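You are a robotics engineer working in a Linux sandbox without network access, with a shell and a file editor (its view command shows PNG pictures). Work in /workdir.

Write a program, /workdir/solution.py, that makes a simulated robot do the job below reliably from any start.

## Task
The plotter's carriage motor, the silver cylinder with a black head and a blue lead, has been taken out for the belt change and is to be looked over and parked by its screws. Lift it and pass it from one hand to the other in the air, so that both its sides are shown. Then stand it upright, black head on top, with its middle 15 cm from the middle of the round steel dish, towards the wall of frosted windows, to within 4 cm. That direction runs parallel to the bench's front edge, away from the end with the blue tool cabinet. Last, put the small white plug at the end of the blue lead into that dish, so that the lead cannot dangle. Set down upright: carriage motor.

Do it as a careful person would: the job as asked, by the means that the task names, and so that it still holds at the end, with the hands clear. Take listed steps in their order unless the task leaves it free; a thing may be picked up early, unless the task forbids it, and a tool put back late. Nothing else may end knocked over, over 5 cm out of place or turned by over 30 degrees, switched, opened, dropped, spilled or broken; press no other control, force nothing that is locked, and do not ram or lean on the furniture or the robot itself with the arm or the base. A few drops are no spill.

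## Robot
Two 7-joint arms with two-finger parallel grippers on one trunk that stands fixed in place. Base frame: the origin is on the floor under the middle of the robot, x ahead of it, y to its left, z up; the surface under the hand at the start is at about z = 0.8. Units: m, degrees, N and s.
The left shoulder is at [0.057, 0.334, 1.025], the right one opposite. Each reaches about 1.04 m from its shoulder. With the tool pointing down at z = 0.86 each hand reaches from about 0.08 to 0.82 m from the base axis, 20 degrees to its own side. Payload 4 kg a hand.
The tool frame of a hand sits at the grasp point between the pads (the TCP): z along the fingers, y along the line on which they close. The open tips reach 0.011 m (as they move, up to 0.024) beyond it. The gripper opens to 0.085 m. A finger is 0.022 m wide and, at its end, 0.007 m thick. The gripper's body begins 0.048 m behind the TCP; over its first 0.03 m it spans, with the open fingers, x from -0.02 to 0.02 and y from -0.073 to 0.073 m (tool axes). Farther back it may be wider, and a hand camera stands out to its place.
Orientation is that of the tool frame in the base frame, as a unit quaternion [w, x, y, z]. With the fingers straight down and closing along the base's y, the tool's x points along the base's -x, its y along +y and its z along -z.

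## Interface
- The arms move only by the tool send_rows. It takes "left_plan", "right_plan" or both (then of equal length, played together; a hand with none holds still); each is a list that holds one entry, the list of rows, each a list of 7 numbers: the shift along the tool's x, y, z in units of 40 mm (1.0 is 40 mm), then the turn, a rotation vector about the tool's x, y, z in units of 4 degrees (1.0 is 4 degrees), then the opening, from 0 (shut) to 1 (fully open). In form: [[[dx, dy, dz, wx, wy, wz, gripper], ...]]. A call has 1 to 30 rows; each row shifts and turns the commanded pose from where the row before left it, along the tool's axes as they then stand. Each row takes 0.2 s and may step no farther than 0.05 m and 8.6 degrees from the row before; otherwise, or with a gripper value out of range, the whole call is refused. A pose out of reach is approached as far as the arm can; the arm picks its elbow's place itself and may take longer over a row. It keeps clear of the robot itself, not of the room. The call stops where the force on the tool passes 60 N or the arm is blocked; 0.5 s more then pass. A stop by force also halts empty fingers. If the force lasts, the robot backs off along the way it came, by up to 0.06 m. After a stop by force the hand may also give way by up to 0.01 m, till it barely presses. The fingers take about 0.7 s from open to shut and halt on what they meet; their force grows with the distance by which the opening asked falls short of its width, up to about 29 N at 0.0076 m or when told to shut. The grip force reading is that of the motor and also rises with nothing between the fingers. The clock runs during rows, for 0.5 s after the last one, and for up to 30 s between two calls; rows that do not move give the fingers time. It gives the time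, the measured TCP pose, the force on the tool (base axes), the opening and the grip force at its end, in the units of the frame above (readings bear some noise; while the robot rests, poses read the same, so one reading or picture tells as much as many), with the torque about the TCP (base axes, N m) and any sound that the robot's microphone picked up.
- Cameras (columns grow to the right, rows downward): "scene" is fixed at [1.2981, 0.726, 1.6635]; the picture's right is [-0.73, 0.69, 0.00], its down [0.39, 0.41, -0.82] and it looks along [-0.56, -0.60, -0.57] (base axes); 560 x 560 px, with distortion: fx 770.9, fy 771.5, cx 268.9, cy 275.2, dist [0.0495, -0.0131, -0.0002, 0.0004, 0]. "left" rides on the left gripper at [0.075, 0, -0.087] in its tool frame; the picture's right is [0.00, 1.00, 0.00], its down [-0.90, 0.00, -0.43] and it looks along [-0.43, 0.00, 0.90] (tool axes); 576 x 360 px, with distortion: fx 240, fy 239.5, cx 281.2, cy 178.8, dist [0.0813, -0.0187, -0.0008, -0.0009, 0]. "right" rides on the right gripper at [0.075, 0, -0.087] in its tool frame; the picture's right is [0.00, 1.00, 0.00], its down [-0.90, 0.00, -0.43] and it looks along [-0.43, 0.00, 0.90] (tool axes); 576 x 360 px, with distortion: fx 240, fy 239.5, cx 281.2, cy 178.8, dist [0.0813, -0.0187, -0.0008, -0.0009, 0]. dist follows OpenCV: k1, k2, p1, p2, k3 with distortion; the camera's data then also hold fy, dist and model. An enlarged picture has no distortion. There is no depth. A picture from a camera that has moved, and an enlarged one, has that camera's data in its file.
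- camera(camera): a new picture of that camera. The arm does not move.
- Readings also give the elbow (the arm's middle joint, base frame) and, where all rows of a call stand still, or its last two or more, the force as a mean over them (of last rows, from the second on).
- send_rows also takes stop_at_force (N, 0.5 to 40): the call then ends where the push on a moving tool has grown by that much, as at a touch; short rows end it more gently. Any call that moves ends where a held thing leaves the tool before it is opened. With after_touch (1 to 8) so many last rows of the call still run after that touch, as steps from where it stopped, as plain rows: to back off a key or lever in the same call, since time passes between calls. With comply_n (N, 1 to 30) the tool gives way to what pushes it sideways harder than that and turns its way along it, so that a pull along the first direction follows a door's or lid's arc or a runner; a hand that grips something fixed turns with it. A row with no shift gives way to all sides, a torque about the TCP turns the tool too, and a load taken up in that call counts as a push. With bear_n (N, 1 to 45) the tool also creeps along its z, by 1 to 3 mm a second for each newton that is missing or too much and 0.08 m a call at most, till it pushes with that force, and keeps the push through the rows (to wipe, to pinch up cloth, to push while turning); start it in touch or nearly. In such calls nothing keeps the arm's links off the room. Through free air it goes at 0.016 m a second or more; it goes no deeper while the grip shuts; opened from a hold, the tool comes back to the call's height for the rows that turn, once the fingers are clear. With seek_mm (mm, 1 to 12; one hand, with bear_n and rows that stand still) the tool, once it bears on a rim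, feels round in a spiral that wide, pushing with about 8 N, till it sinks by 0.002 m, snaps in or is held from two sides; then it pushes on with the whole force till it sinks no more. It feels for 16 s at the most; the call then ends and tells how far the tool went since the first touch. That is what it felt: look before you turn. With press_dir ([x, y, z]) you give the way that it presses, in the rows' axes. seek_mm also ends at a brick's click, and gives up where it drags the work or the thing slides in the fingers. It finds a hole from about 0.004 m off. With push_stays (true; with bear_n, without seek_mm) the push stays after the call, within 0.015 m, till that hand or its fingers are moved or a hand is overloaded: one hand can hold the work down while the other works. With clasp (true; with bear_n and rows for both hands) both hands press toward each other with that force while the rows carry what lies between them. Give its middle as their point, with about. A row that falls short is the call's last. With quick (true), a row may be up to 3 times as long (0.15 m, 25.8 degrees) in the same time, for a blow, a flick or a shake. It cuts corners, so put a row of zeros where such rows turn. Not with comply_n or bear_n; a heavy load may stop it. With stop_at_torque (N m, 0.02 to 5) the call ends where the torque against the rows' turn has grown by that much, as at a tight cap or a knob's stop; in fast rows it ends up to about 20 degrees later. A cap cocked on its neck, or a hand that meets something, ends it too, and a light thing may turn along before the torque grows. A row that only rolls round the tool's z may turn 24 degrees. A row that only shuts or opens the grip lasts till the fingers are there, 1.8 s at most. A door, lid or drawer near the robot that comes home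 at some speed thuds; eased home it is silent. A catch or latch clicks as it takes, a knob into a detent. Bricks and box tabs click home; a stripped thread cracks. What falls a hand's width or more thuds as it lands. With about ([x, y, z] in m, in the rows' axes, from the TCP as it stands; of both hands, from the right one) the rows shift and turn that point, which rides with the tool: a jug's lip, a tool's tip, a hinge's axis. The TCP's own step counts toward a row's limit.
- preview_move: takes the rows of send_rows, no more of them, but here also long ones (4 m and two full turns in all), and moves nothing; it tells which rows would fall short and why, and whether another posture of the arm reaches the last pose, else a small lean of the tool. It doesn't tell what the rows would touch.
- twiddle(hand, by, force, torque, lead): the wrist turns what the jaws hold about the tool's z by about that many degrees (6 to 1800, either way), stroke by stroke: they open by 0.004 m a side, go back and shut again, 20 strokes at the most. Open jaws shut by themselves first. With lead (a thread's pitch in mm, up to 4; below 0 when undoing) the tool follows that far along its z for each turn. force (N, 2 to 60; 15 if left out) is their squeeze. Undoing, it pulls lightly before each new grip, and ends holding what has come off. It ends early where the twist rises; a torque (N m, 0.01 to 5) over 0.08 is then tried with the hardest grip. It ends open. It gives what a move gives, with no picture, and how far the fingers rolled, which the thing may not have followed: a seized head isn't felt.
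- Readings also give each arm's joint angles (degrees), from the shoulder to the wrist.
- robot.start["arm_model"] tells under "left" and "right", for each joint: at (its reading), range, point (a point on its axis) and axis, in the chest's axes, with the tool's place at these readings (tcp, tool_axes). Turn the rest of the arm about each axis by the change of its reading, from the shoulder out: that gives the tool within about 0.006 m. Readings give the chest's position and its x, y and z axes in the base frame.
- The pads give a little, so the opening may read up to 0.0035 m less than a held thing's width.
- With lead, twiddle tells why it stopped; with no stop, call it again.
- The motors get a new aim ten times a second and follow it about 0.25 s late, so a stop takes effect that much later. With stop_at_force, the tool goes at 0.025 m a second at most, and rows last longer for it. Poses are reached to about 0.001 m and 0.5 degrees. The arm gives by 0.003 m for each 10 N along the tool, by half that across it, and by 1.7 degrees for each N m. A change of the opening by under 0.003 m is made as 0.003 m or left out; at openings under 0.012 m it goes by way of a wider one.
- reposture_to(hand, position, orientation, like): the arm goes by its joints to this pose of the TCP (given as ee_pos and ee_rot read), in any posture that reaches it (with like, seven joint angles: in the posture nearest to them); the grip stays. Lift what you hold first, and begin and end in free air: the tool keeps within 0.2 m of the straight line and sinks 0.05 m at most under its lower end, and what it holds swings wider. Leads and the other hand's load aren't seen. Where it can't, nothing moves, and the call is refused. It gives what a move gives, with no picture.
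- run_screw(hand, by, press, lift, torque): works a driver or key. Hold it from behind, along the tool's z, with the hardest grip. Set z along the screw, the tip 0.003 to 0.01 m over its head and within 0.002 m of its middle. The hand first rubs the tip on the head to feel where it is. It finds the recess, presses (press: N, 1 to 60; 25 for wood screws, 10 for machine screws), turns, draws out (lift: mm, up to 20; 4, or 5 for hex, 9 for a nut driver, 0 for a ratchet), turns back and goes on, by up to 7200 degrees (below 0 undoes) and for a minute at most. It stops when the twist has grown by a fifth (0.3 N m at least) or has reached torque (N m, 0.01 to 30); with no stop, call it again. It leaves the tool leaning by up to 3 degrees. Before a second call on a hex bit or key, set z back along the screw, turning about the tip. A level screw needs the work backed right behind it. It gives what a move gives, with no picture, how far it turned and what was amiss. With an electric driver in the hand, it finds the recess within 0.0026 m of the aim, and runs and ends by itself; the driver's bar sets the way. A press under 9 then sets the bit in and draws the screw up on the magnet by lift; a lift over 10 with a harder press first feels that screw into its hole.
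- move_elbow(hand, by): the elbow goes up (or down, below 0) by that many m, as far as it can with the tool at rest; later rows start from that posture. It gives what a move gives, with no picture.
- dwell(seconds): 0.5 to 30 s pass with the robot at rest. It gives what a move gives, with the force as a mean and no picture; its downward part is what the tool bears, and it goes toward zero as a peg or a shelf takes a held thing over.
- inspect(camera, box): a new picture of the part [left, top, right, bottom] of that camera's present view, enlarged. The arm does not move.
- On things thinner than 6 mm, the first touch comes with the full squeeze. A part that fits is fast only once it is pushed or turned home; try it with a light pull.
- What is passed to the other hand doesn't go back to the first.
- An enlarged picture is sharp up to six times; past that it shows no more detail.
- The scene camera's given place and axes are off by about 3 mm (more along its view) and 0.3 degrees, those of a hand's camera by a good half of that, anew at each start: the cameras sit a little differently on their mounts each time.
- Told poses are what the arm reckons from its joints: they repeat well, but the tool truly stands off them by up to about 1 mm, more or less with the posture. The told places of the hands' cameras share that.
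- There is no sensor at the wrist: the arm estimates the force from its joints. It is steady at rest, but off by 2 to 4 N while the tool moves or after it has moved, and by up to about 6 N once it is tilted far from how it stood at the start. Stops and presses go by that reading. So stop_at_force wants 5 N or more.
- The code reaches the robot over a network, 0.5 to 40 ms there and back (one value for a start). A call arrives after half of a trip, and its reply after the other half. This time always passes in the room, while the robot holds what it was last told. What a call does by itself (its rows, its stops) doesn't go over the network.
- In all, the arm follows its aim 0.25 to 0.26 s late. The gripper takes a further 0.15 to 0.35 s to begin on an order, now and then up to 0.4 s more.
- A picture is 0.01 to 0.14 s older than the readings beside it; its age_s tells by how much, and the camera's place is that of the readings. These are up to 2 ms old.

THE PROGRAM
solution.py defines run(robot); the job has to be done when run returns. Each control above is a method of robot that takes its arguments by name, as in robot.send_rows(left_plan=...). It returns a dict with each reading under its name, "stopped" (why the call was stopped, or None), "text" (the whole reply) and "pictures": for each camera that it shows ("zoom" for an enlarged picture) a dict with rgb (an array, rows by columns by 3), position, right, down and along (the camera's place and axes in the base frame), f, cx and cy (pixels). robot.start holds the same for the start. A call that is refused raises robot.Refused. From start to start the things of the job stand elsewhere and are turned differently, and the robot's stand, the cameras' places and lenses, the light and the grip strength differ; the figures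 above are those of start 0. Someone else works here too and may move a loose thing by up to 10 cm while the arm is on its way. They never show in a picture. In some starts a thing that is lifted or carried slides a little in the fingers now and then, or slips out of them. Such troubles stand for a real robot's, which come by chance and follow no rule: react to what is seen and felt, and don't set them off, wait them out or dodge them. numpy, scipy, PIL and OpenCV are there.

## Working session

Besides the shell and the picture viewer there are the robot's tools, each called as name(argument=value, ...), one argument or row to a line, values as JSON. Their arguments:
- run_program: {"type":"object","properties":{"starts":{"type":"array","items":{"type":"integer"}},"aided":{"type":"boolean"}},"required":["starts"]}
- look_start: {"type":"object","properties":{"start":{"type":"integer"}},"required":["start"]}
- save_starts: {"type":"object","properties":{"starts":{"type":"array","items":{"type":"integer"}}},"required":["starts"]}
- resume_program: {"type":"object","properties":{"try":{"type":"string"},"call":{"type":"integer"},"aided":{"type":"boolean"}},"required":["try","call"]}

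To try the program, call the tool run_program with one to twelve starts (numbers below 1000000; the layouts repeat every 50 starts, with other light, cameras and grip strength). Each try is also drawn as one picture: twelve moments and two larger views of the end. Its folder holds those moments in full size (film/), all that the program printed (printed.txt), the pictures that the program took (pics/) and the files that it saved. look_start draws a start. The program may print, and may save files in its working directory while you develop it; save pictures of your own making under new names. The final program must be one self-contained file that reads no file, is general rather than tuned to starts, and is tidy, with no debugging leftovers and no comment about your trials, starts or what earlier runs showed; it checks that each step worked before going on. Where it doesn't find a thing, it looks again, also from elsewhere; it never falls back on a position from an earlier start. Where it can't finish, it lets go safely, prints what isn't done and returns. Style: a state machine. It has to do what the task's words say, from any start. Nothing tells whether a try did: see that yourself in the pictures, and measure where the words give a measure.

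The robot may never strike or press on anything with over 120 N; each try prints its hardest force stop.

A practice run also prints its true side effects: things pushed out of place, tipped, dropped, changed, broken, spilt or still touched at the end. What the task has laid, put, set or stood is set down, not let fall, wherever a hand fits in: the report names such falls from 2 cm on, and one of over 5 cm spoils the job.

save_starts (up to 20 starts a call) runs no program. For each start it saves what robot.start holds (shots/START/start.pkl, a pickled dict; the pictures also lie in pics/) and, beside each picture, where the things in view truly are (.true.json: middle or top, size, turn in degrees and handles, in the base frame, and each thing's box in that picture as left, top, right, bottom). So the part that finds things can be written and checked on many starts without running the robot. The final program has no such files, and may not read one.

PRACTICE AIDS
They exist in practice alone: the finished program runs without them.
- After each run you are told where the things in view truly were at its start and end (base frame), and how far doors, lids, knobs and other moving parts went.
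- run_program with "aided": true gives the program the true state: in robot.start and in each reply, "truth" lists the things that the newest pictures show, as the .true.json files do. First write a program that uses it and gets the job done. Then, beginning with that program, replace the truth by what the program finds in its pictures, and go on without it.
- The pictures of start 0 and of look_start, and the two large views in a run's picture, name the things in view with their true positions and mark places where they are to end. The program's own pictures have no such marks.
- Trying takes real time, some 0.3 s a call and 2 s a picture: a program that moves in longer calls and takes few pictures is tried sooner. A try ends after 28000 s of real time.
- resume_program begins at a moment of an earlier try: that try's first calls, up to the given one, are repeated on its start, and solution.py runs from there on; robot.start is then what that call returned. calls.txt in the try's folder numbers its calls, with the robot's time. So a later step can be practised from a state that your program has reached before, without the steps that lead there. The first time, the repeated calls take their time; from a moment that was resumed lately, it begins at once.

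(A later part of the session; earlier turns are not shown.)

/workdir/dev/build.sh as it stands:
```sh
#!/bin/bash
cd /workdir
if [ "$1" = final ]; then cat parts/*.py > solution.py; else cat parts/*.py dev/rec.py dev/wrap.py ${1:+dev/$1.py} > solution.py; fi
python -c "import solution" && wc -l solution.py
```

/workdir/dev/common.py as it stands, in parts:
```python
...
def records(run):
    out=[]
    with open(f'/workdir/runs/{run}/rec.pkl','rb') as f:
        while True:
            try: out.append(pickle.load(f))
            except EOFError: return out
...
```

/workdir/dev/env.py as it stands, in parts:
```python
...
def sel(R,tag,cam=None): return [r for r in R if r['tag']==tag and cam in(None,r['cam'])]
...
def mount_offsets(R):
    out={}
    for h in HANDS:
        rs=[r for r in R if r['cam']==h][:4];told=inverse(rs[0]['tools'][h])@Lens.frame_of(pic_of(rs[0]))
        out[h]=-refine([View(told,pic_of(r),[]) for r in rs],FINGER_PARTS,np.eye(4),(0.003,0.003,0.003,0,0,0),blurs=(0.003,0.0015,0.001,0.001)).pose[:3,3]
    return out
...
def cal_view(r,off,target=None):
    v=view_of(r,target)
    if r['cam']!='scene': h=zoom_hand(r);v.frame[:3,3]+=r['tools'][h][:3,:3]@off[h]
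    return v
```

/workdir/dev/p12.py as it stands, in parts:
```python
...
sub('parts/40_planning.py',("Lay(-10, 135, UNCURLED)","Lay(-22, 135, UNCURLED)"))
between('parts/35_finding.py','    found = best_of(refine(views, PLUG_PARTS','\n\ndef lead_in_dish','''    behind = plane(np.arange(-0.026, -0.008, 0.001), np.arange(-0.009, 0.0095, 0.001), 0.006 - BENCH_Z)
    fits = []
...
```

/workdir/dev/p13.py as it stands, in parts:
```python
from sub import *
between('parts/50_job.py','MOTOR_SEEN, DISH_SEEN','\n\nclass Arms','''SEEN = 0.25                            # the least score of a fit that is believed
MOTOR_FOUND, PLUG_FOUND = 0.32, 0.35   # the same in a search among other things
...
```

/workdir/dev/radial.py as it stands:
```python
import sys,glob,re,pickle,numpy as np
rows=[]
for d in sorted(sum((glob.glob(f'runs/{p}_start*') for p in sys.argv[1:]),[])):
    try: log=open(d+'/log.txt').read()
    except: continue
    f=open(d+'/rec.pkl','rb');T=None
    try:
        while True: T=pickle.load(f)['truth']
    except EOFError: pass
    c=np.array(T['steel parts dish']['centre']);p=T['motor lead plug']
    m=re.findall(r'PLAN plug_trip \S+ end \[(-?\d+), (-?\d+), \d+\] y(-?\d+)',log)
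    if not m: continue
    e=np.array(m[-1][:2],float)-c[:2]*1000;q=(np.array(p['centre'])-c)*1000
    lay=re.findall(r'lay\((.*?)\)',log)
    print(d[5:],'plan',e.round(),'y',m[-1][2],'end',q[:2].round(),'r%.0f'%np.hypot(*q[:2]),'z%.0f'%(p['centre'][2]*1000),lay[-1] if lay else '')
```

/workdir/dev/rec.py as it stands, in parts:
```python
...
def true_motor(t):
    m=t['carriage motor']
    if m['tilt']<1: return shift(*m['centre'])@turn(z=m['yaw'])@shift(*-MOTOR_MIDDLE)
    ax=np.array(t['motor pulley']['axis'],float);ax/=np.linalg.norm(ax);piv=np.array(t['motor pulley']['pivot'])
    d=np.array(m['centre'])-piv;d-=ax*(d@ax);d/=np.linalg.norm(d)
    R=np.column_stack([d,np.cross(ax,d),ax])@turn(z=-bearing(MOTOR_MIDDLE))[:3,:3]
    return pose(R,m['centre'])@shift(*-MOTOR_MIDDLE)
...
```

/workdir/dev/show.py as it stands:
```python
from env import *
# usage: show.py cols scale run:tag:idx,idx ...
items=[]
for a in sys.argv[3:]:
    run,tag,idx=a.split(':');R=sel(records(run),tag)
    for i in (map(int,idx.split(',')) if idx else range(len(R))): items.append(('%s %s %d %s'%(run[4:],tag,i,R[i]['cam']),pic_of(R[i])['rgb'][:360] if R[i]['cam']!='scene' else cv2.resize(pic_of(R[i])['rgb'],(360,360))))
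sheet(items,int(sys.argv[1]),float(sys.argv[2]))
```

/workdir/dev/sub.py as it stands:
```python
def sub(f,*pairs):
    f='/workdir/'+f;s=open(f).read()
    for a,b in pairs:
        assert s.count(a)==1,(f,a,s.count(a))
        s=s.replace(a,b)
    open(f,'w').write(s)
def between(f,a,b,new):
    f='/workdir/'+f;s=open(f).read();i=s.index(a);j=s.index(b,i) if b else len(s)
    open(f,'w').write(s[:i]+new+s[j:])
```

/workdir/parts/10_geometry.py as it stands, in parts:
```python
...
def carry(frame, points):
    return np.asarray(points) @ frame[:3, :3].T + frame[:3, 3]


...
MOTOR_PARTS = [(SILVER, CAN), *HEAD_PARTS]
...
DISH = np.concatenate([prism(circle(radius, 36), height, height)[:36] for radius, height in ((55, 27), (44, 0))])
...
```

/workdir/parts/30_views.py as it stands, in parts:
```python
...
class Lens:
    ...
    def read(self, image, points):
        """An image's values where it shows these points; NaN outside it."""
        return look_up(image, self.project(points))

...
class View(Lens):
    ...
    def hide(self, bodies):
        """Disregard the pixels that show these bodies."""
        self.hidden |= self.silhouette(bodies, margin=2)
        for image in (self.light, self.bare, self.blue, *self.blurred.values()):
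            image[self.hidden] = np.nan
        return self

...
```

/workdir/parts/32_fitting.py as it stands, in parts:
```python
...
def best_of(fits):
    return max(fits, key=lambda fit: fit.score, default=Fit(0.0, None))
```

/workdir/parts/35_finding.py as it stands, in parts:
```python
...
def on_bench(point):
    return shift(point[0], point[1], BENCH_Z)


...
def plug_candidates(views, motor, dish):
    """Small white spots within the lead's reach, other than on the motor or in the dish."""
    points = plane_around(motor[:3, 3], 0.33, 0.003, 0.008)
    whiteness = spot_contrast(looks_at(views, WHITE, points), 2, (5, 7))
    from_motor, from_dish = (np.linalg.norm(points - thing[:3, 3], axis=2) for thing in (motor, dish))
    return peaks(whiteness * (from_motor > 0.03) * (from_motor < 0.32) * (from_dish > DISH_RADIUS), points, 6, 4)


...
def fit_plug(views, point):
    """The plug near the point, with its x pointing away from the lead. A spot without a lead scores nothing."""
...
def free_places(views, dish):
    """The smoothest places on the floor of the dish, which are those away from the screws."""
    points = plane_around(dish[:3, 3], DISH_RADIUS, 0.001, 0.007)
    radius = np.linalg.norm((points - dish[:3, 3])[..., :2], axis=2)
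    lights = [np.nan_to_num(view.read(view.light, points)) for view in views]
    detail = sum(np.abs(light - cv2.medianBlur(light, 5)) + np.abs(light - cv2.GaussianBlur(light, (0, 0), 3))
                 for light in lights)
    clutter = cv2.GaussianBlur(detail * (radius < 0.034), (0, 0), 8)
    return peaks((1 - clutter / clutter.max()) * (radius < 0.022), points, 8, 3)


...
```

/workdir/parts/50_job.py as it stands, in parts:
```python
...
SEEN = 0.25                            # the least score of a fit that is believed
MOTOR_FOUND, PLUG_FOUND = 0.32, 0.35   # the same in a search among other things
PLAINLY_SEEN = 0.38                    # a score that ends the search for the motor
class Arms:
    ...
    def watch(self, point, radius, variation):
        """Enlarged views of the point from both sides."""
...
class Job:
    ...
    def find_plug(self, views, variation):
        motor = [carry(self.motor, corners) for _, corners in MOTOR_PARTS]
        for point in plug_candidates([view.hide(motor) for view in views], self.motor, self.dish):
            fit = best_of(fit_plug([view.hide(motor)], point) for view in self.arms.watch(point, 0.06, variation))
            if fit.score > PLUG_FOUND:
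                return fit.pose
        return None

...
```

View /workdir/view/a.png

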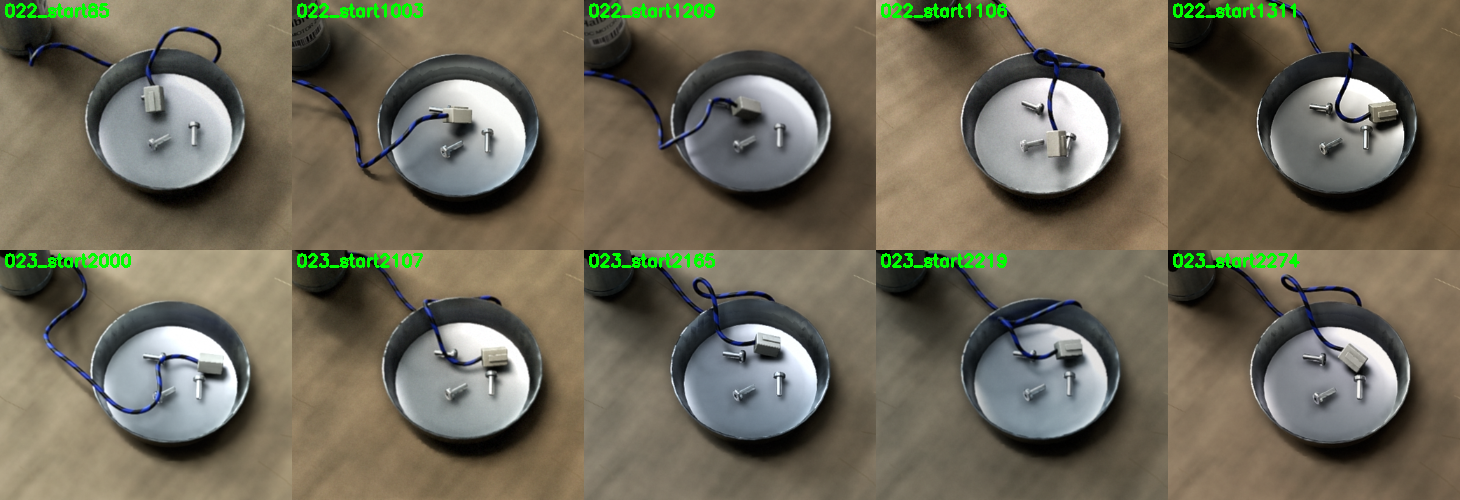

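```bash
cd /workdir; cp solution.py dev/final_v1.py; python - <<'E'
import sys;sys.path.insert(0,'dev')
from sub import sub
sub('parts/35_finding.py',("(radius < 0.022), points, 8, 3)","(radius < 0.014), points, 8, 3)"),
 ('"""The smoothest places on the floor of the dish, which are those away from the screws."""','"""The smoothest places near the middle of the dish, which are those away from the screws."""'))
E
grep -n "smoothest" -A9 parts/35_finding.py; dev/build.sh
```

```text
149:    """The smoothest places near the middle of the dish, which are those away from the screws."""
150-    points = plane_around(dish[:3, 3], DISH_RADIUS, 0.001, 0.007)
151-    radius = np.linalg.norm((points - dish[:3, 3])[..., :2], axis=2)
152-    lights = [np.nan_to_num(view.read(view.light, points)) for view in views]
153-    detail = sum(np.abs(light - cv2.medianBlur(light, 5)) + np.abs(light - cv2.GaussianBlur(light, (0, 0), 3))
154-                 for light in lights)
155-    clutter = cv2.GaussianBlur(detail * (radius < 0.034), (0, 0), 8)
156-    return peaks((1 - clutter / clutter.max()) * (radius < 0.014), points, 8, 3)
157-
158-
1636 solution.py
```

run_program(
  starts=[40,1311,2000,2165,41,13],
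  aided=true,
)

```text
start 40: the program ran to its end; ended at 268 s after 158 calls; force stops 0; side effects: none; picture: runs/025_start40/film.png
truly, at the start (base frame, m): carriage motor middle [0.665, -0.048, 0.859], turned -161.0 degrees; service bench top [0.67, 0.07, 0.8], turned -90.0 degrees; motor lead plug middle [0.741, 0.144, 0.806], turned 19.0 degrees; steel parts dish middle [0.53, -0.08, 0.813], turned -90.0 degrees; cover screw middle [0.52, -0.083, 0.807], turned -135.0 degrees; tension spring middle [0.665, -0.089, 0.912], turned -161.0 degrees; cover screw middle [0.54, -0.099, 0.807], turned 100.0 degrees; right mount screw middle [0.655, -0.043, 0.908], turned -161.0 degrees; cover screw middle [0.539, -0.058, 0.807], turned -130.0 degrees; motor pulley middle [0.67, -0.031, 0.92], turned to -0.0 degrees (shut 0.0, open 360.0); star screwdriver middle [0.484, -0.35, 0.813], turned -90.0 degrees; rear mount screw middle [0.693, -0.055, 0.908], turned -161.0 degrees; left mount screw middle [0.689, -0.018, 0.908], turned -161.0 degrees; foam swab middle [0.645, -0.242, 0.806], turned -87.0 degrees; felt oiler middle [0.628, -0.405, 0.807], turned -87.0 degrees; right bench drawer middle [0.51, -0.351, 0.691], slid to 0.0 (shut 0.0, open 0.33)
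truly, at the end (base frame, m): carriage motor middle [0.521, 0.069, 0.859], turned 134.0 degrees; service bench top [0.67, 0.07, 0.8], turned -90.0 degrees; motor lead plug middle [0.542, -0.077, 0.814], turned -166.0 degrees; steel parts dish middle [0.53, -0.08, 0.813], turned -90.0 degrees; star screwdriver middle [0.484, -0.35, 0.813], turned -90.0 degrees; felt oiler middle [0.628, -0.405, 0.807], turned -87.0 degrees
truly, parts that move: motor pulley turns from 0 (shut) to 360 (open) degrees: -0 at the start, -0 to -0 on the way, -0 at the end; right bench drawer slides from 0 (shut) to 330 (open) mm: 0 at the start, 0 to 0 on the way, 0 at the end; volts dial turns from 0 (shut) to 240 (open) degrees: 0 at the start, 0 to 0 on the way, 0 at the end; middle bench drawer slides from 0 (shut) to 330 (open) mm: 0 at the start, 0 to 0 on the way, 0 at the end; tester power switch turns from -12 (shut) to 12 (open) degrees: -12 at the start, -12 to -12 on the way, -12 at the end
s fm cm pm sm s fp lp s f t268

start 1311: the program ran to its end; ended at 249 s after 158 calls; force stops 0; side effects: none; picture: runs/025_start1311/film.png
truly, at the start (base frame, m): carriage motor middle [0.772, -0.091, 0.859], turned 173.0 degrees; service bench top [0.72, 0.02, 0.8], turned -90.0 degrees; motor lead plug middle [0.925, 0.048, 0.806], turned -7.0 degrees; steel parts dish middle [0.58, -0.13, 0.813], turned -90.0 degrees; cover screw middle [0.57, -0.133, 0.807], turned -135.0 degrees; cover screw middle [0.59, -0.149, 0.807], turned 100.0 degrees; cover screw middle [0.589, -0.108, 0.807], turned -130.0 degrees; star screwdriver middle [0.534, -0.4, 0.813], turned -90.0 degrees; tension spring middle [0.754, -0.128, 0.912], turned 173.0 degrees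; foam swab middle [0.695, -0.292, 0.806], turned -87.0 degrees; middle bench drawer middle [0.56, 0.02, 0.691], slid to 0.0 (shut 0.0, open 0.33); motor pulley middle [0.784, -0.078, 0.92], turned to -0.0 degrees (shut 0.0, open 360.0); sponge middle [0.735, 0.3, 0.816]; rear mount screw middle [0.794, -0.11, 0.908], turned 173.0 degrees
truly, at the end (base frame, m): carriage motor middle [0.571, 0.014, 0.859], turned 163.0 degrees; service bench top [0.72, 0.02, 0.8], turned -90.0 degrees; motor lead plug middle [0.598, -0.137, 0.812], turned -142.0 degrees; steel parts dish middle [0.58, -0.13, 0.813], turned -90.0 degrees; star screwdriver middle [0.534, -0.4, 0.813], turned -90.0 degrees; felt oiler middle [0.678, -0.455, 0.807], turned -87.0 degrees
truly, parts that move: middle bench drawer slides from 0 (shut) to 330 (open) mm: 0 at the start, 0 to 0 on the way, 0 at the end; motor pulley turns from 0 (shut) to 360 (open) degrees: -0 at the start, -0 to -0 on the way, -0 at the end; volts dial turns from 0 (shut) to 240 (open) degrees: 0 at the start, 0 to 0 on the way, 0 at the end; tester power switch turns from -12 (shut) to 12 (open) degrees: -12 at the start, -12 to -12 on the way, -12 at the end; right bench drawer slides from 0 (shut) to 330 (open) mm: 0 at the start, 0 to 0 on the way, 0 at the end
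s fm cm pm sm s fp lp s f t249

start 2000: the program ran to its end; ended at 275 s after 163 calls; force stops 0; side effects: none; picture: runs/025_start2000/film.png
truly, at the start (base frame, m): carriage motor middle [0.737, 0.006, 0.859], turned 117.0 degrees; service bench top [0.67, 0.02, 0.8], turned -90.0 degrees; motor lead plug middle [0.936, -0.045, 0.806], turned -63.0 degrees; steel parts dish middle [0.53, -0.13, 0.813], turned -90.0 degrees; cover screw middle [0.52, -0.133, 0.807], turned -135.0 degrees; cover screw middle [0.54, -0.149, 0.807], turned 100.0 degrees; cover screw middle [0.539, -0.108, 0.807], turned -130.0 degrees; tension spring middle [0.696, 0.0, 0.912], turned 117.0 degrees; rear mount screw middle [0.733, -0.023, 0.908], turned 117.0 degrees; right mount screw middle [0.74, 0.016, 0.908], turned 117.0 degrees; foam swab middle [0.645, -0.292, 0.806], turned -87.0 degrees; motor pulley middle [0.754, 0.003, 0.92], turned to 0.0 degrees (shut 0.0, open 360.0); star screwdriver middle [0.484, -0.4, 0.813], turned -90.0 degrees; left mount screw middle [0.77, -0.014, 0.908], turned 117.0 degrees; sponge middle [0.685, 0.3, 0.816]; middle bench drawer middle [0.51, 0.02, 0.691], slid to 0.0 (shut 0.0, open 0.33)
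truly, at the end (base frame, m): carriage motor middle [0.521, 0.019, 0.859], turned 134.0 degrees; service bench top [0.67, 0.02, 0.8], turned -90.0 degrees; motor lead plug middle [0.549, -0.135, 0.815], turned -141.0 degrees; steel parts dish middle [0.53, -0.13, 0.813], turned -90.0 degrees; star screwdriver middle [0.484, -0.4, 0.813], turned -90.0 degrees; felt oiler middle [0.628, -0.455, 0.807], turned -87.0 degrees
truly, parts that move: motor pulley turns from 0 (shut) to 360 (open) degrees: 0 at the start, 0 to 0 on the way, 0 at the end; middle bench drawer slides from 0 (shut) to 330 (open) mm: 0 at the start, 0 to 0 on the way, 0 at the end; volts dial turns from 0 (shut) to 240 (open) degrees: 0 at the start, 0 to 0 on the way, 0 at the end; tester power switch turns from -12 (shut) to 12 (open) degrees: -12 at the start, -12 to -12 on the way, -12 at the end
s fm cm pm sm s fp lp s f t275

start 2165: the program ran to its end; ended at 451 s after 275 calls; force stops 0; side effects: none; picture: runs/025_start2165/film.png
truly, at the start (base frame, m): carriage motor middle [0.631, 0.028, 0.859], turned -125.0 degrees; service bench top [0.67, 0.02, 0.8], turned -90.0 degrees; motor lead plug middle [0.583, 0.228, 0.806], turned 55.0 degrees; steel parts dish middle [0.53, -0.13, 0.813], turned -90.0 degrees; cover screw middle [0.52, -0.133, 0.807], turned -135.0 degrees; cover screw middle [0.539, -0.108, 0.807], turned -130.0 degrees; cover screw middle [0.54, -0.149, 0.807], turned 100.0 degrees; tension spring middle [0.655, -0.006, 0.912], turned -125.0 degrees; motor pulley middle [0.625, 0.044, 0.92], turned to -0.0 degrees (shut 0.0, open 360.0); left mount screw middle [0.633, 0.066, 0.908], turned -125.0 degrees; rear mount screw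 middle [0.659, 0.038, 0.908], turned -125.0 degrees; foam swab middle [0.645, -0.292, 0.806], turned -87.0 degrees; motor lead middle [0.668, 0.142, 0.803]; star screwdriver middle [0.484, -0.4, 0.813], turned -90.0 degrees; sponge middle [0.685, 0.3, 0.816]; middle bench drawer middle [0.51, 0.02, 0.691], slid to 0.0 (shut 0.0, open 0.33)
truly, at the end (base frame, m): carriage motor middle [0.522, 0.017, 0.859], turned 134.0 degrees; service bench top [0.67, 0.02, 0.8], turned -90.0 degrees; motor lead plug middle [0.54, -0.14, 0.812], turned -169.0 degrees; steel parts dish middle [0.53, -0.13, 0.813], turned -90.0 degrees; star screwdriver middle [0.484, -0.4, 0.813], turned -90.0 degrees; felt oiler middle [0.628, -0.455, 0.807], turned -87.0 degrees
truly, parts that move: motor pulley turns from 0 (shut) to 360 (open) degrees: -0 at the start, -0 to -0 on the way, 0 at the end; middle bench drawer slides from 0 (shut) to 330 (open) mm: 0 at the start, 0 to 0 on the way, 0 at the end; volts dial turns from 0 (shut) to 240 (open) degrees: 0 at the start, 0 to 0 on the way, 0 at the end; tester power switch turns from -12 (shut) to 12 (open) degrees: -12 at the start, -12 to -12 on the way, -12 at the end; right bench drawer slides from 0 (shut) to 330 (open) mm: 0 at the start, 0 to 0 on the way, 0 at the end; left bench drawer slides from 0 (shut) to 330 (open) mm: 0 at the start, 0 to 0 on the way, 0 at the end
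s fm cm pm sm s fp lp s fp fm cm sm s fp lp s f t451

start 41: the program ran to its end; ended at 260 s after 159 calls; force stops 0; side effects: none; picture: runs/025_start41/film.png
truly, at the start (base frame, m): carriage motor middle [0.865, -0.002, 0.859], turned -38.0 degrees; service bench top [0.72, 0.02, 0.8], turned -90.0 degrees; motor lead plug middle [0.663, -0.039, 0.806], turned 141.0 degrees; steel parts dish middle [0.58, -0.13, 0.813], turned -90.0 degrees; cover screw middle [0.57, -0.133, 0.807], turned -135.0 degrees; cover screw middle [0.59, -0.149, 0.807], turned 100.0 degrees; cover screw middle [0.589, -0.108, 0.807], turned -130.0 degrees; star screwdriver middle [0.534, -0.4, 0.813], turned -90.0 degrees; foam swab middle [0.695, -0.292, 0.806], turned -87.0 degrees; felt oiler middle [0.678, -0.455, 0.807], turned -87.0 degrees; right bench drawer middle [0.559, -0.401, 0.691], slid to 0.0 (shut 0.0, open 0.33); left mount screw middle [0.827, 0.002, 0.908], turned -38.0 degrees; middle bench drawer middle [0.56, 0.02, 0.691], slid to 0.0 (shut 0.0, open 0.33); motor pulley middle [0.848, -0.007, 0.92], turned to -0.0 degrees (shut 0.0, open 360.0); sponge middle [0.735, 0.3, 0.816]; motor lead middle [0.754, 0.041, 0.803]
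truly, at the end (base frame, m): carriage motor middle [0.581, 0.024, 0.859], turned -11.0 degrees; service bench top [0.72, 0.02, 0.8], turned -90.0 degrees; motor lead plug middle [0.574, -0.117, 0.813], turned 132.0 degrees; steel parts dish middle [0.58, -0.13, 0.813], turned -90.0 degrees; star screwdriver middle [0.534, -0.4, 0.813], turned -90.0 degrees
truly, parts that move: right bench drawer slides from 0 (shut) to 330 (open) mm: 0 at the start, 0 to 0 on the way, 0 at the end; middle bench drawer slides from 0 (shut) to 330 (open) mm: 0 at the start, 0 to 0 on the way, 0 at the end; motor pulley turns from 0 (shut) to 360 (open) degrees: -0 at the start, -0 to -0 on the way, 0 at the end; volts dial turns from 0 (shut) to 240 (open) degrees: 0 at the start, 0 to 0 on the way, 0 at the end; tester power switch turns from -12 (shut) to 12 (open) degrees: -12 at the start, -12 to -12 on the way, -12 at the end; left bench drawer slides from 0 (shut) to 330 (open) mm: 0 at the start, 0 to 0 on the way, 0 at the end
s fm cm pm sm s fp lp s f t260

start 13: the program ran to its end; ended at 255 s after 159 calls; force stops 0; side effects: none; picture: runs/025_start13/film.png
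truly, at the start (base frame, m): carriage motor middle [0.677, 0.002, 0.859], turned -2.0 degrees; service bench top [0.72, -0.03, 0.8], turned -90.0 degrees; motor lead plug middle [0.749, 0.075, 0.806], turned 90.0 degrees; steel parts dish middle [0.58, -0.18, 0.813], turned -90.0 degrees; rear mount screw middle [0.653, 0.019, 0.908], turned -2.0 degrees; left mount screw middle [0.644, -0.017, 0.908], turned -2.0 degrees; motor pulley middle [0.666, -0.012, 0.92], turned to -0.0 degrees (shut 0.0, open 360.0); tension spring middle [0.692, 0.04, 0.912], turned -2.0 degrees; right mount screw middle [0.684, -0.006, 0.908], turned -2.0 degrees; cover screw middle [0.57, -0.183, 0.807], turned -135.0 degrees; cover screw middle [0.589, -0.158, 0.807], turned -130.0 degrees; cover screw middle [0.59, -0.199, 0.807], turned 100.0 degrees; motor lead middle [0.717, 0.022, 0.803]; sponge middle [0.735, 0.25, 0.816]; middle bench drawer middle [0.56, -0.03, 0.691], slid to 0.0 (shut 0.0, open 0.33)
truly, at the end (base frame, m): carriage motor middle [0.573, -0.025, 0.859], turned 32.0 degrees; service bench top [0.72, -0.03, 0.8], turned -90.0 degrees; motor lead plug middle [0.589, -0.167, 0.813], turned -122.0 degrees; steel parts dish middle [0.58, -0.18, 0.813], turned -90.0 degrees; star screwdriver middle [0.534, -0.45, 0.813], turned -90.0 degrees; felt oiler middle [0.678, -0.505, 0.807], turned -87.0 degrees
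truly, parts that move: motor pulley turns from 0 (shut) to 360 (open) degrees: -0 at the start, -0 to -0 on the way, 0 at the end; middle bench drawer slides from 0 (shut) to 330 (open) mm: 0 at the start, 0 to 0 on the way, 0 at the end; volts dial turns from 0 (shut) to 240 (open) degrees: 0 at the start, 0 to 0 on the way, 0 at the end; tester power switch turns from -12 (shut) to 12 (open) degrees: -12 at the start, -12 to -12 on the way, -12 at the end; left bench drawer slides from 0 (shut) to 330 (open) mm: 0 at the start, 0 to 0 on the way, 0 at the end; right bench drawer slides from 0 (shut) to 330 (open) mm: 0 at the start, 0 to 0 on the way, 0 at the end
s fm cm pm sm s fp lp s f t255
```

```bash
cd /workdir; python dev/radial.py 025; grep -v "candidates\|fit_standing\|fit_resting\|fit_dish\|fit_held" runs/025_start2165/log.txt | cut -c1-175 | sed -n 8,42p
```

```text
025_start13 plan [12. -2.] y -58 end [ 9. 13.] r16 z813 112, 35, 80
025_start1311 plan [14. -1.] y -11 end [18. -7.] r19 z812 -22, 135, 165
025_start2000 plan [14.  0.] y -61 end [19. -5.] r20 z815 -22, 135, 165
025_start2165 plan [11. -1.] y -57 end [ 10. -10.] r14 z812 -22, 135, 165
025_start40 plan [12.  0.] y -52 end [12.  3.] r12 z814 -22, 135, 165
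025_start41 plan [-8. 12.] y -157 end [-6. 13.] r14 z813 112, -10, 165
130.3 stand_motor1 STOPPED send_rows stopped in row 9 (right hand): the force on the tool changed by as much as was asked; the commanded pose now l
137.7 stand_motor1 -> SURVEY cpu 1 w 0.0852 0.0800 true M [539, 21, 800] y133 t0 P [0.727, -0.04, 0.808]
165.9 survey2    fit_plug 0.58 [726, -42, 800] y-71 t0 err(-1,-2,-2 t0 y-99)
165.9 survey2    fit_plug 0.53 [726, -38, 800] y-60 t0 err(-1,2,-2 t0 y-89)
165.9 survey2 -> FETCH_PLUG cpu 6 w 0.0852 0.0848 true M [539, 21, 800] y133 t0 P [0.727, -0.04, 0.808] seen [538, 22, 800] y133 t0 foot 801.3
165.9 fetch_plug1   PLAN plug_pick 2.7 left az0 p60
186.1 fetch_plug1    fit_plug 0.63 [726, -41, 800] y-60 t0 err(-1,-1,-2 t0 y-88)
189.1 fetch_plug1    fit_plug 0.61 [726, -40, 800] y-63 t0 err(-1,-0,-2 t0 y-91)
195.4 fetch_plug1 -> LAY_PLUG cpu 1 w 0.0156 0.0848 true M [539, 21, 800] y133 t0 P [0.728, -0.04, 0.854]
195.4 lay_plug1   PLAN plug_trip 0.7 end [541, -131, 815] y-43 t0
212.0 lay_plug1 -> SURVEY cpu 0 w 0.0240 0.0848 true M [539, 21, 800] y133 t0 P [0.548, -0.127, 0.812]
248.6 survey3    fit_plug 0.00 [538, -8, 800] y0 t0 err(-10,119,-6 t0 y151)
248.6 survey3    fit_plug 0.00 [537, -6, 800] y-131 t0 err(-11,121,-6 t0 y20)
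251.7 survey3    fit_plug 0.00 [732, 276, 800] y0 t0 err(184,403,-6 t0 y151)
251.7 survey3    fit_plug 0.00 [741, 272, 800] y-5 t0 err(193,399,-6 t0 y146)
255.0 survey3    fit_plug 0.00 [509, -70, 800] y12 t0 err(-39,57,-6 t0 y163)
255.0 survey3    fit_plug 0.35 [547, -68, 800] y140 t0 err(-1,59,-6 t0 y-68)
255.0 survey3 -> FETCH_PLUG cpu 6 w 0.0852 0.0848 true M [539, 21, 800] y133 t0 P [0.548, -0.127, 0.812] seen [538, 22, 800] y133 t0 foot 801.3
255.0 fetch_plug2   PLAN plug_pick None
255.0 fetch_plug2 -> FETCH_MOTOR cpu 1 w 0.0852 0.0848 true M [539, 21, 800] y133 t0 P [0.548, -0.127, 0.812]
255.0 fetch_motor2   PLAN motor_pick 3.5 right az-160 p27
288.2 fetch_motor2 -> CARRY_MOTOR cpu 3 w 0.0852 0.0476 true M [539, 22, 899] y133 t0 P [0.547, -0.129, 0.813]
288.2 carry_motor2   PLAN route_to_stand 2.9 end [574, 0, 900] y150 t0 lay(-22, 135, 165) j[65, 39, -6, 114, 89, 65, -151]
299.4 carry_motor2 -> STAND_MOTOR cpu 1 w 0.0852 0.0476 true M [577, 2, 899] y148 t1 P [0.712, -0.082, 0.808]
299.4 stand_motor2   PLAN stand 0.1 end [537, 20, 800] y135 t0
307.3 stand_motor2 STOPPED send_rows stopped in row 7 (right hand): the force on the tool changed by as much as was asked; the commanded pose now l
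314.5 stand_motor2 -> SURVEY cpu 1 w 0.0852 0.0680 true M [540, 19, 800] y134 t0 P [0.722, -0.077, 0.808]
349.8 survey4 POSTURE right [118, -25, 114, 96, -15, 49, 63] [0.1521, -0.4741, 1.4101]
349.8 survey4    fit_plug 0.68 [722, -78, 800] y59 t0 err(-0,-1,-2 t0 y-82)
349.8 survey4    fit_plug 0.45 [721, -77, 800] y47 t0 err(-1,-0,-2 t0 y-93)
349.8 survey4 -> FETCH_PLUG cpu 7 w 0.0852 0.0852 true M [540, 19, 800] y134 t0 P [0.722, -0.077, 0.808] seen [539, 21, 800] y135 t0 foot 801.3
349.8 fetch_plug3   PLAN plug_pick 1.5 right az0 p75
352.1 fetch_plug3 POSTURE right [118, -24, 114, 96, -15, 48, 63] [0.1511, -0.4729, 1.4101]
368.1 fetch_plug3    fit_plug 0.67 [722, -77, 800] y43 t0 err(0,-0,-2 t0 y-98)
371.3 fetch_plug3    fit_plug 0.68 [721, -78, 800] y42 t0 err(-1,-1,-2 t0 y-98)
```

```bash
cd /workdir; cat > dev/plugscores.py <<'E'
import glob,re,numpy as np
T=[];F=[]
for d in sorted(glob.glob('runs/01[5-9]_start*')+glob.glob('runs/02*_start*')):
    try: L=open(d+'/log.txt').read().splitlines()
    except: continue
    rows=[re.match(r'(\S+) (survey\d+)\s+fit_plug (\S+) .* err\((-?\d+),(-?\d+),',l) for l in L]
    rows=[m.groups() for m in rows if m]
    for a,b in zip(rows[::2],rows[1::2]):
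        r=max((a,b),key=lambda r:float(r[2]));s=float(r[2]);e=np.hypot(int(r[3]),int(r[4]))
        (T if e<12 else F).append((s,d[5:],r[1],round(e)))
print(len(T),sorted(T)[:12]);print(len(F),sorted(F)[::-1][:10])
E
python dev/plugscores.py; cd dev; python - <<'E'
from env import *
R=sel(records('025_start2165'),'survey3');print([(i,r['cam']) for i,r in enumerate(R)])
E
cat env.py
```

```text
54 [(0.46, '019_start36', 'survey2', 3), (0.46, '021_start14', 'survey2', 6), (0.46, '022_start1106', 'survey4', 6), (0.49, '023_start2000', 'survey2', 1), (0.5, '025_start2000', 'survey2', 1), (0.52, '025_start13', 'survey2', 1), (0.54, '015_start31', 'survey3', 4), (0.54, '020_start158', 'survey2', 1), (0.54, '021_start13', 'survey2', 3), (0.55, '021_start35', 'survey2', 1), (0.56, '019_start27', 'survey2', 1), (0.56, '023_start2165', 'survey2', 1)]
187 [(0.35, '025_start2165', 'survey3', 59), (0.28, '019_start34', 'survey3', 69), (0.26, '021_start8', 'survey4', 96), (0.24, '015_start29', 'survey3', 55), (0.23, '022_start1003', 'survey3', 166), (0.23, '015_start32', 'survey3', 73), (0.22, '023_start2219', 'survey3', 69), (0.22, '021_start14', 'survey3', 96), (0.19, '023_start2000', 'survey3', 89), (0.16, '023_start2051', 'survey3', 116)]
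[(0, 'scene'), (1, 'left'), (2, 'right'), (3, 'left'), (4, 'right'), (5, 'left'), (6, 'right'), (7, 'zoom'), (8, 'zoom'), (9, 'zoom'), (10, 'zoom'), (11, 'zoom'), (12, 'zoom'), (13, 'zoom'), (14, 'zoom'), (15, 'zoom'), (16, 'zoom')]
import sys,time,glob;sys.path.insert(0,'/workdir/dev')
from common import *
for _f in sorted(glob.glob('/workdir/parts/*.py')): exec(compile(open(_f).read(),_f,'exec'))
exec(open('/workdir/dev/rec.py').read())
def view_of(r,target=None):
    p=pic_of(r);L=Lens(Lens.frame_of(p),p)
    B=[carry(r['tools'][h],c) for h in HANDS for c in Gripper(min(r['widths'][h],0.085)).corners]
    if target is not None: B=[b for b in B if L.depth(b).mean()<max(0.05,L.depth(target))]
    v=View(L.frame,p,B);v.rgb=p['rgb'];return v
def sel(R,tag,cam=None): return [r for r in R if r['tag']==tag and cam in(None,r['cam'])]
def drawn(v,parts,M,im=None):
    im=(v.rgb if im is None else im).copy();o=Outline(v,parts,M)
    im[v.hidden]=im[v.hidden]//2+(40,0,40)
    for q,n,l in zip(v.project(carry(M,o.points)),o.normals,o.labels): cv2.line(im,tuple(np.rint(q).astype(int).tolist()),tuple(np.rint(q+3*n).astype(int).tolist()),[(255,0,0),(0,255,255),(0,255,0)][l],1)
    return im
def err(M,T,at=(0,0,0.097)):
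    d=(carry(M,at)-carry(T,at))*1000;r=rotation_between(T,M);return np.r_[d,np.hypot(r[0],r[1]),r[2]]
np.set_printoptions(precision=1,suppress=True,linewidth=200)
def mount_offsets(R):
    out={}
    for h in HANDS:
        rs=[r for r in R if r['cam']==h][:4];told=inverse(rs[0]['tools'][h])@Lens.frame_of(pic_of(rs[0]))
        out[h]=-refine([View(told,pic_of(r),[]) for r in rs],FINGER_PARTS,np.eye(4),(0.003,0.003,0.003,0,0,0),blurs=(0.003,0.0015,0.001,0.001)).pose[:3,3]
    return out
def zoom_hand(r): return min(HANDS,key=lambda h:np.linalg.norm(carry(r['tools'][h],(0.075,0,-0.087))-r['pic']['position']))
def cal_view(r,off,target=None):
    v=view_of(r,target)
    if r['cam']!='scene': h=zoom_hand(r);v.frame[:3,3]+=r['tools'][h][:3,:3]@off[h]
    return v
```

```bash
cd /workdir/dev; python show.py 2 0.9 025_start2165:survey3:7,8,15,16
```

```text
(no output)
```

View /workdir/view/a.png

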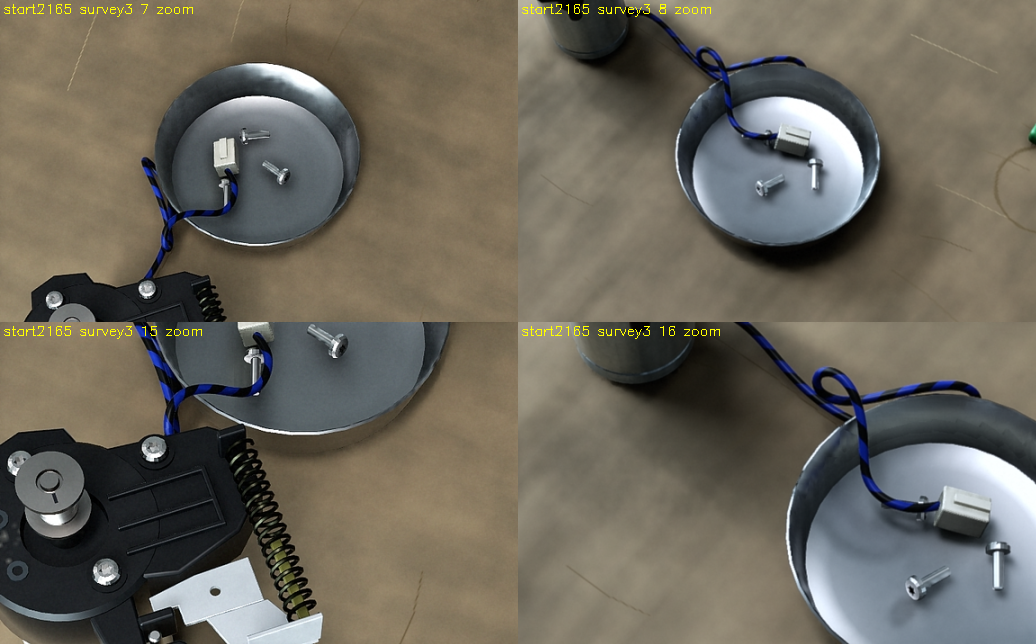

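```bash
cd /workdir/dev; cat > plug_hide.py <<'E'
from env import *
import re,os
from multiprocessing import Pool
def one(d):
    out=[]
    try: L=open(d+'/log.txt').read().splitlines()
    except: return out
    run=os.path.basename(d)
    rows=[re.match(r'(\S+) (survey\d+)\s+fit_plug (\S+) \[(-?\d+), (-?\d+).* err\((-?\d+),(-?\d+),',l) for l in L]
    rows=[m.groups() for m in rows if m]
    if not rows: return out
    R=records(run);off=mount_offsets(R)
    for tag in sorted({r[1] for r in rows}):
        rs=[r for r in rows if r[1]==tag];Z=[r for r in sel(R,tag) if r['cam']=='zoom'][-len(rs):]
        for k in range(0,len(rs),2):
            b=max(rs[k:k+2],key=lambda r:float(r[2]));s=float(b[2]);e=np.hypot(int(b[5]),int(b[6]))
            if s==0 and e>12 and k>0: continue
            p=np.array([int(b[3]),int(b[4]),808])*1e-3;t=Z[k]['truth']
            M=true_motor(t);D=on_bench(t['steel parts dish']['centre'])
            bodies=[carry(M,c) for _,c in MOTOR_PARTS]
            a=best_of(fit_plug([cal_view(z,off,p).hide(bodies)],p) for z in Z[k:k+2]).score
            c=best_of(fit_plug([cal_view(z,off,p).hide(bodies+[carry(D,DISH)])],p) for z in Z[k:k+2]).score
            out.append((e<12,round(c,2),round(a,2),s,run,tag))
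    return out
with Pool(6) as P: res=sum(P.map(one,sorted(glob.glob('/workdir/runs/01[5-9]_start*')+glob.glob('/workdir/runs/02[0-35]_start*'))),[])
T=sorted(r[1:] for r in res if r[0]);F=sorted(r[1:] for r in res if not r[0])[::-1]
print(len(T),*T[:8],sep='\n');print(len(F),*F[:8],sep='\n')
E
nproc; timeout 550 python plug_hide.py
```

```text
2
54
(0.46, 0.46, 0.46, '019_start36', 'survey2')
(0.46, 0.46, 0.46, '021_start14', 'survey2')
(0.46, 0.46, 0.46, '022_start1106', 'survey4')
(0.48, 0.48, 0.49, '023_start2000', 'survey2')
(0.5, 0.5, 0.5, '025_start2000', 'survey2')
(0.51, 0.51, 0.52, '025_start13', 'survey2')
(0.54, 0.54, 0.54, '015_start31', 'survey3')
(0.54, 0.54, 0.54, '021_start13', 'survey2')
55
(0.35, 0.35, 0.16, '023_start2051', 'survey3')
(0.27, 0.28, 0.28, '019_start34', 'survey3')
(0.24, 0.24, 0.24, '015_start29', 'survey3')
(0.22, 0.22, 0.22, '021_start14', 'survey3')
(0.2, 0.25, 0.22, '023_start2219', 'survey3')
(0.2, 0.2, 0.23, '022_start1003', 'survey3')
(0.16, 0.16, 0.15, '022_start137', 'survey3')
(0.15, 0.22, 0.19, '023_start2000', 'survey3')
```

```bash
cd /workdir; python - <<'E'
import sys;sys.path.insert(0,'dev')
from sub import sub
sub('parts/50_job.py',("MOTOR_FOUND, PLUG_FOUND = 0.32, 0.35","MOTOR_FOUND, PLUG_FOUND = 0.32, 0.40"),
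("""        motor = [carry(self.motor, corners) for _, corners in MOTOR_PARTS]
        for point in plug_candidates([view.hide(motor) for view in views], self.motor, self.dish):
            fit = best_of(fit_plug([view.hide(motor)], point) for view in self.arms.watch(point, 0.06, variation))
""","""        \"\"\"Look for it on the bench, disregarding the bright spots of the motor and of the dish.\"\"\"
        known = [carry(self.dish, DISH), *(carry(self.motor, corners) for _, corners in MOTOR_PARTS)]
        for point in plug_candidates([view.hide(known) for view in views], self.motor, self.dish):
            fit = best_of(fit_plug([view.hide(known)], point) for view in self.arms.watch(point, 0.06, variation))
"""))
E
grep -n "def find_plug" -A9 parts/50_job.py; grep -n "def survey" -A26 parts/50_job.py | tail -12; grep -n "def dish_views\|def find_dish" -A8 parts/50_job.py
```

```text
217:    def find_plug(self, views, variation):
218-        """Look for it on the bench, disregarding the bright spots of the motor and of the dish."""
219-        known = [carry(self.dish, DISH), *(carry(self.motor, corners) for _, corners in MOTOR_PARTS)]
220-        for point in plug_candidates([view.hide(known) for view in views], self.motor, self.dish):
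221-            fit = best_of(fit_plug([view.hide(known)], point) for view in self.arms.watch(point, 0.06, variation))
222-            if fit.score > PLUG_FOUND:
223-                return fit.pose
224-        return None
225-
226-    def relocate_motor(self, hand, motor):
310-        self.places = carry(inverse(dish), [*free_places(dish_views, dish), dish[:3, 3]])
311-        self.plug = self.find_plug(views, variation)
312-        self.plug_in_dish = self.plug is None and lead_in_dish(dish_views, dish)
313-        if self.plug_in_dish:
314-            return State.FINISH
315-        self.plug_tries += 1
316-        if self.plug_tries > 3:
317-            return State.FETCH_MOTOR
318-        return State.SURVEY if self.plug is None else State.FETCH_PLUG
319-
320-    def fetch_motor(self):
321-        """Take the motor by its can and lift it."""
183:    def find_dish(self, views, variation):
184-        for candidate in dish_candidates(views)[:2]:
185-            close = self.arms.watch(carry(candidate.pose, (0, 0, 0.02)), 0.09, variation)
186-            fit = fit_dish(close, candidate.pose)
187-            if fit.score > SEEN:
188-                return fit.pose, close
189-        return None, []
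190-
191-    def examine_standing(self, candidate, variation):
```

```bash
cd /workdir/dev; cat > plug_cand.py <<'E'
from env import *
import re,os
from multiprocessing import Pool
def one(d):
    out=[];run=os.path.basename(d)
    try: L=open(d+'/log.txt').read()
    except: return out
    tags=re.findall(r'(survey\d+) -> FETCH_PLUG',L)
    if not tags: return out
    R=records(run);off=mount_offsets(R)
    for tag in tags:
        S=sel(R,tag);t=S[-1]['truth'];M=true_motor(t);D=on_bench(t['steel parts dish']['centre']);p=np.array(t['motor lead plug']['centre'])
        known=[carry(D,DISH)]+[carry(M,c) for _,c in MOTOR_PARTS]
        V=[cal_view(r,off).hide(known) for r in S if r['cam']!='zoom']
        c=plug_candidates(V,M,D);e=np.linalg.norm((c-p)[:,:2],axis=1)
        out.append((int(e.argmin()) if e.min()<0.012 else 9,round(np.linalg.norm((p-D[:3,3])[:2])*1000),run,tag))
    return out
with Pool(2) as P: res=sum(P.map(one,sorted(glob.glob('/workdir/runs/01[5-9]_start*')+glob.glob('/workdir/runs/02[0-35]_start*'))),[])
print(len(res),Counter(r[0] for r in res),[r for r in res if r[0]>0],sorted(res,key=lambda r:r[1])[:4],sep='\n')
E
timeout 550 python plug_cand.py
```

```text
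55
Counter({0: 54, 9: 1})
[(9, 18, '025_start2165', 'survey3')]
[(9, 18, '025_start2165', 'survey3'), (0, 138, '025_start2000', 'survey2'), (0, 162, '022_start137', 'survey2'), (0, 164, '023_start2000', 'survey2')]
```

```bash
cd /workdir; dev/build.sh final; diff dev/final_v1.py solution.py; awk 'length>120' solution.py | wc -l
```

```text
1537 solution.py
746c746
<     """The smoothest places on the floor of the dish, which are those away from the screws."""
---
>     """The smoothest places near the middle of the dish, which are those away from the screws."""
753c753
<     return peaks((1 - clutter / clutter.max()) * (radius < 0.022), points, 8, 3)
---
>     return peaks((1 - clutter / clutter.max()) * (radius < 0.014), points, 8, 3)
1076c1076
< MOTOR_FOUND, PLUG_FOUND = 0.32, 0.35   # the same in a search among other things
---
> MOTOR_FOUND, PLUG_FOUND = 0.32, 0.40   # the same in a search among other things
1286,1288c1286,1289
<         motor = [carry(self.motor, corners) for _, corners in MOTOR_PARTS]
<         for point in plug_candidates([view.hide(motor) for view in views], self.motor, self.dish):
<             fit = best_of(fit_plug([view.hide(motor)], point) for view in self.arms.watch(point, 0.06, variation))
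---
>         """Look for it on the bench, disregarding the bright spots of the motor and of the dish."""
>         known = [carry(self.dish, DISH), *(carry(self.motor, corners) for _, corners in MOTOR_PARTS)]
>         for point in plug_candidates([view.hide(known) for view in views], self.motor, self.dish):
>             fit = best_of(fit_plug([view.hide(known)], point) for view in self.arms.watch(point, 0.06, variation))
0
```

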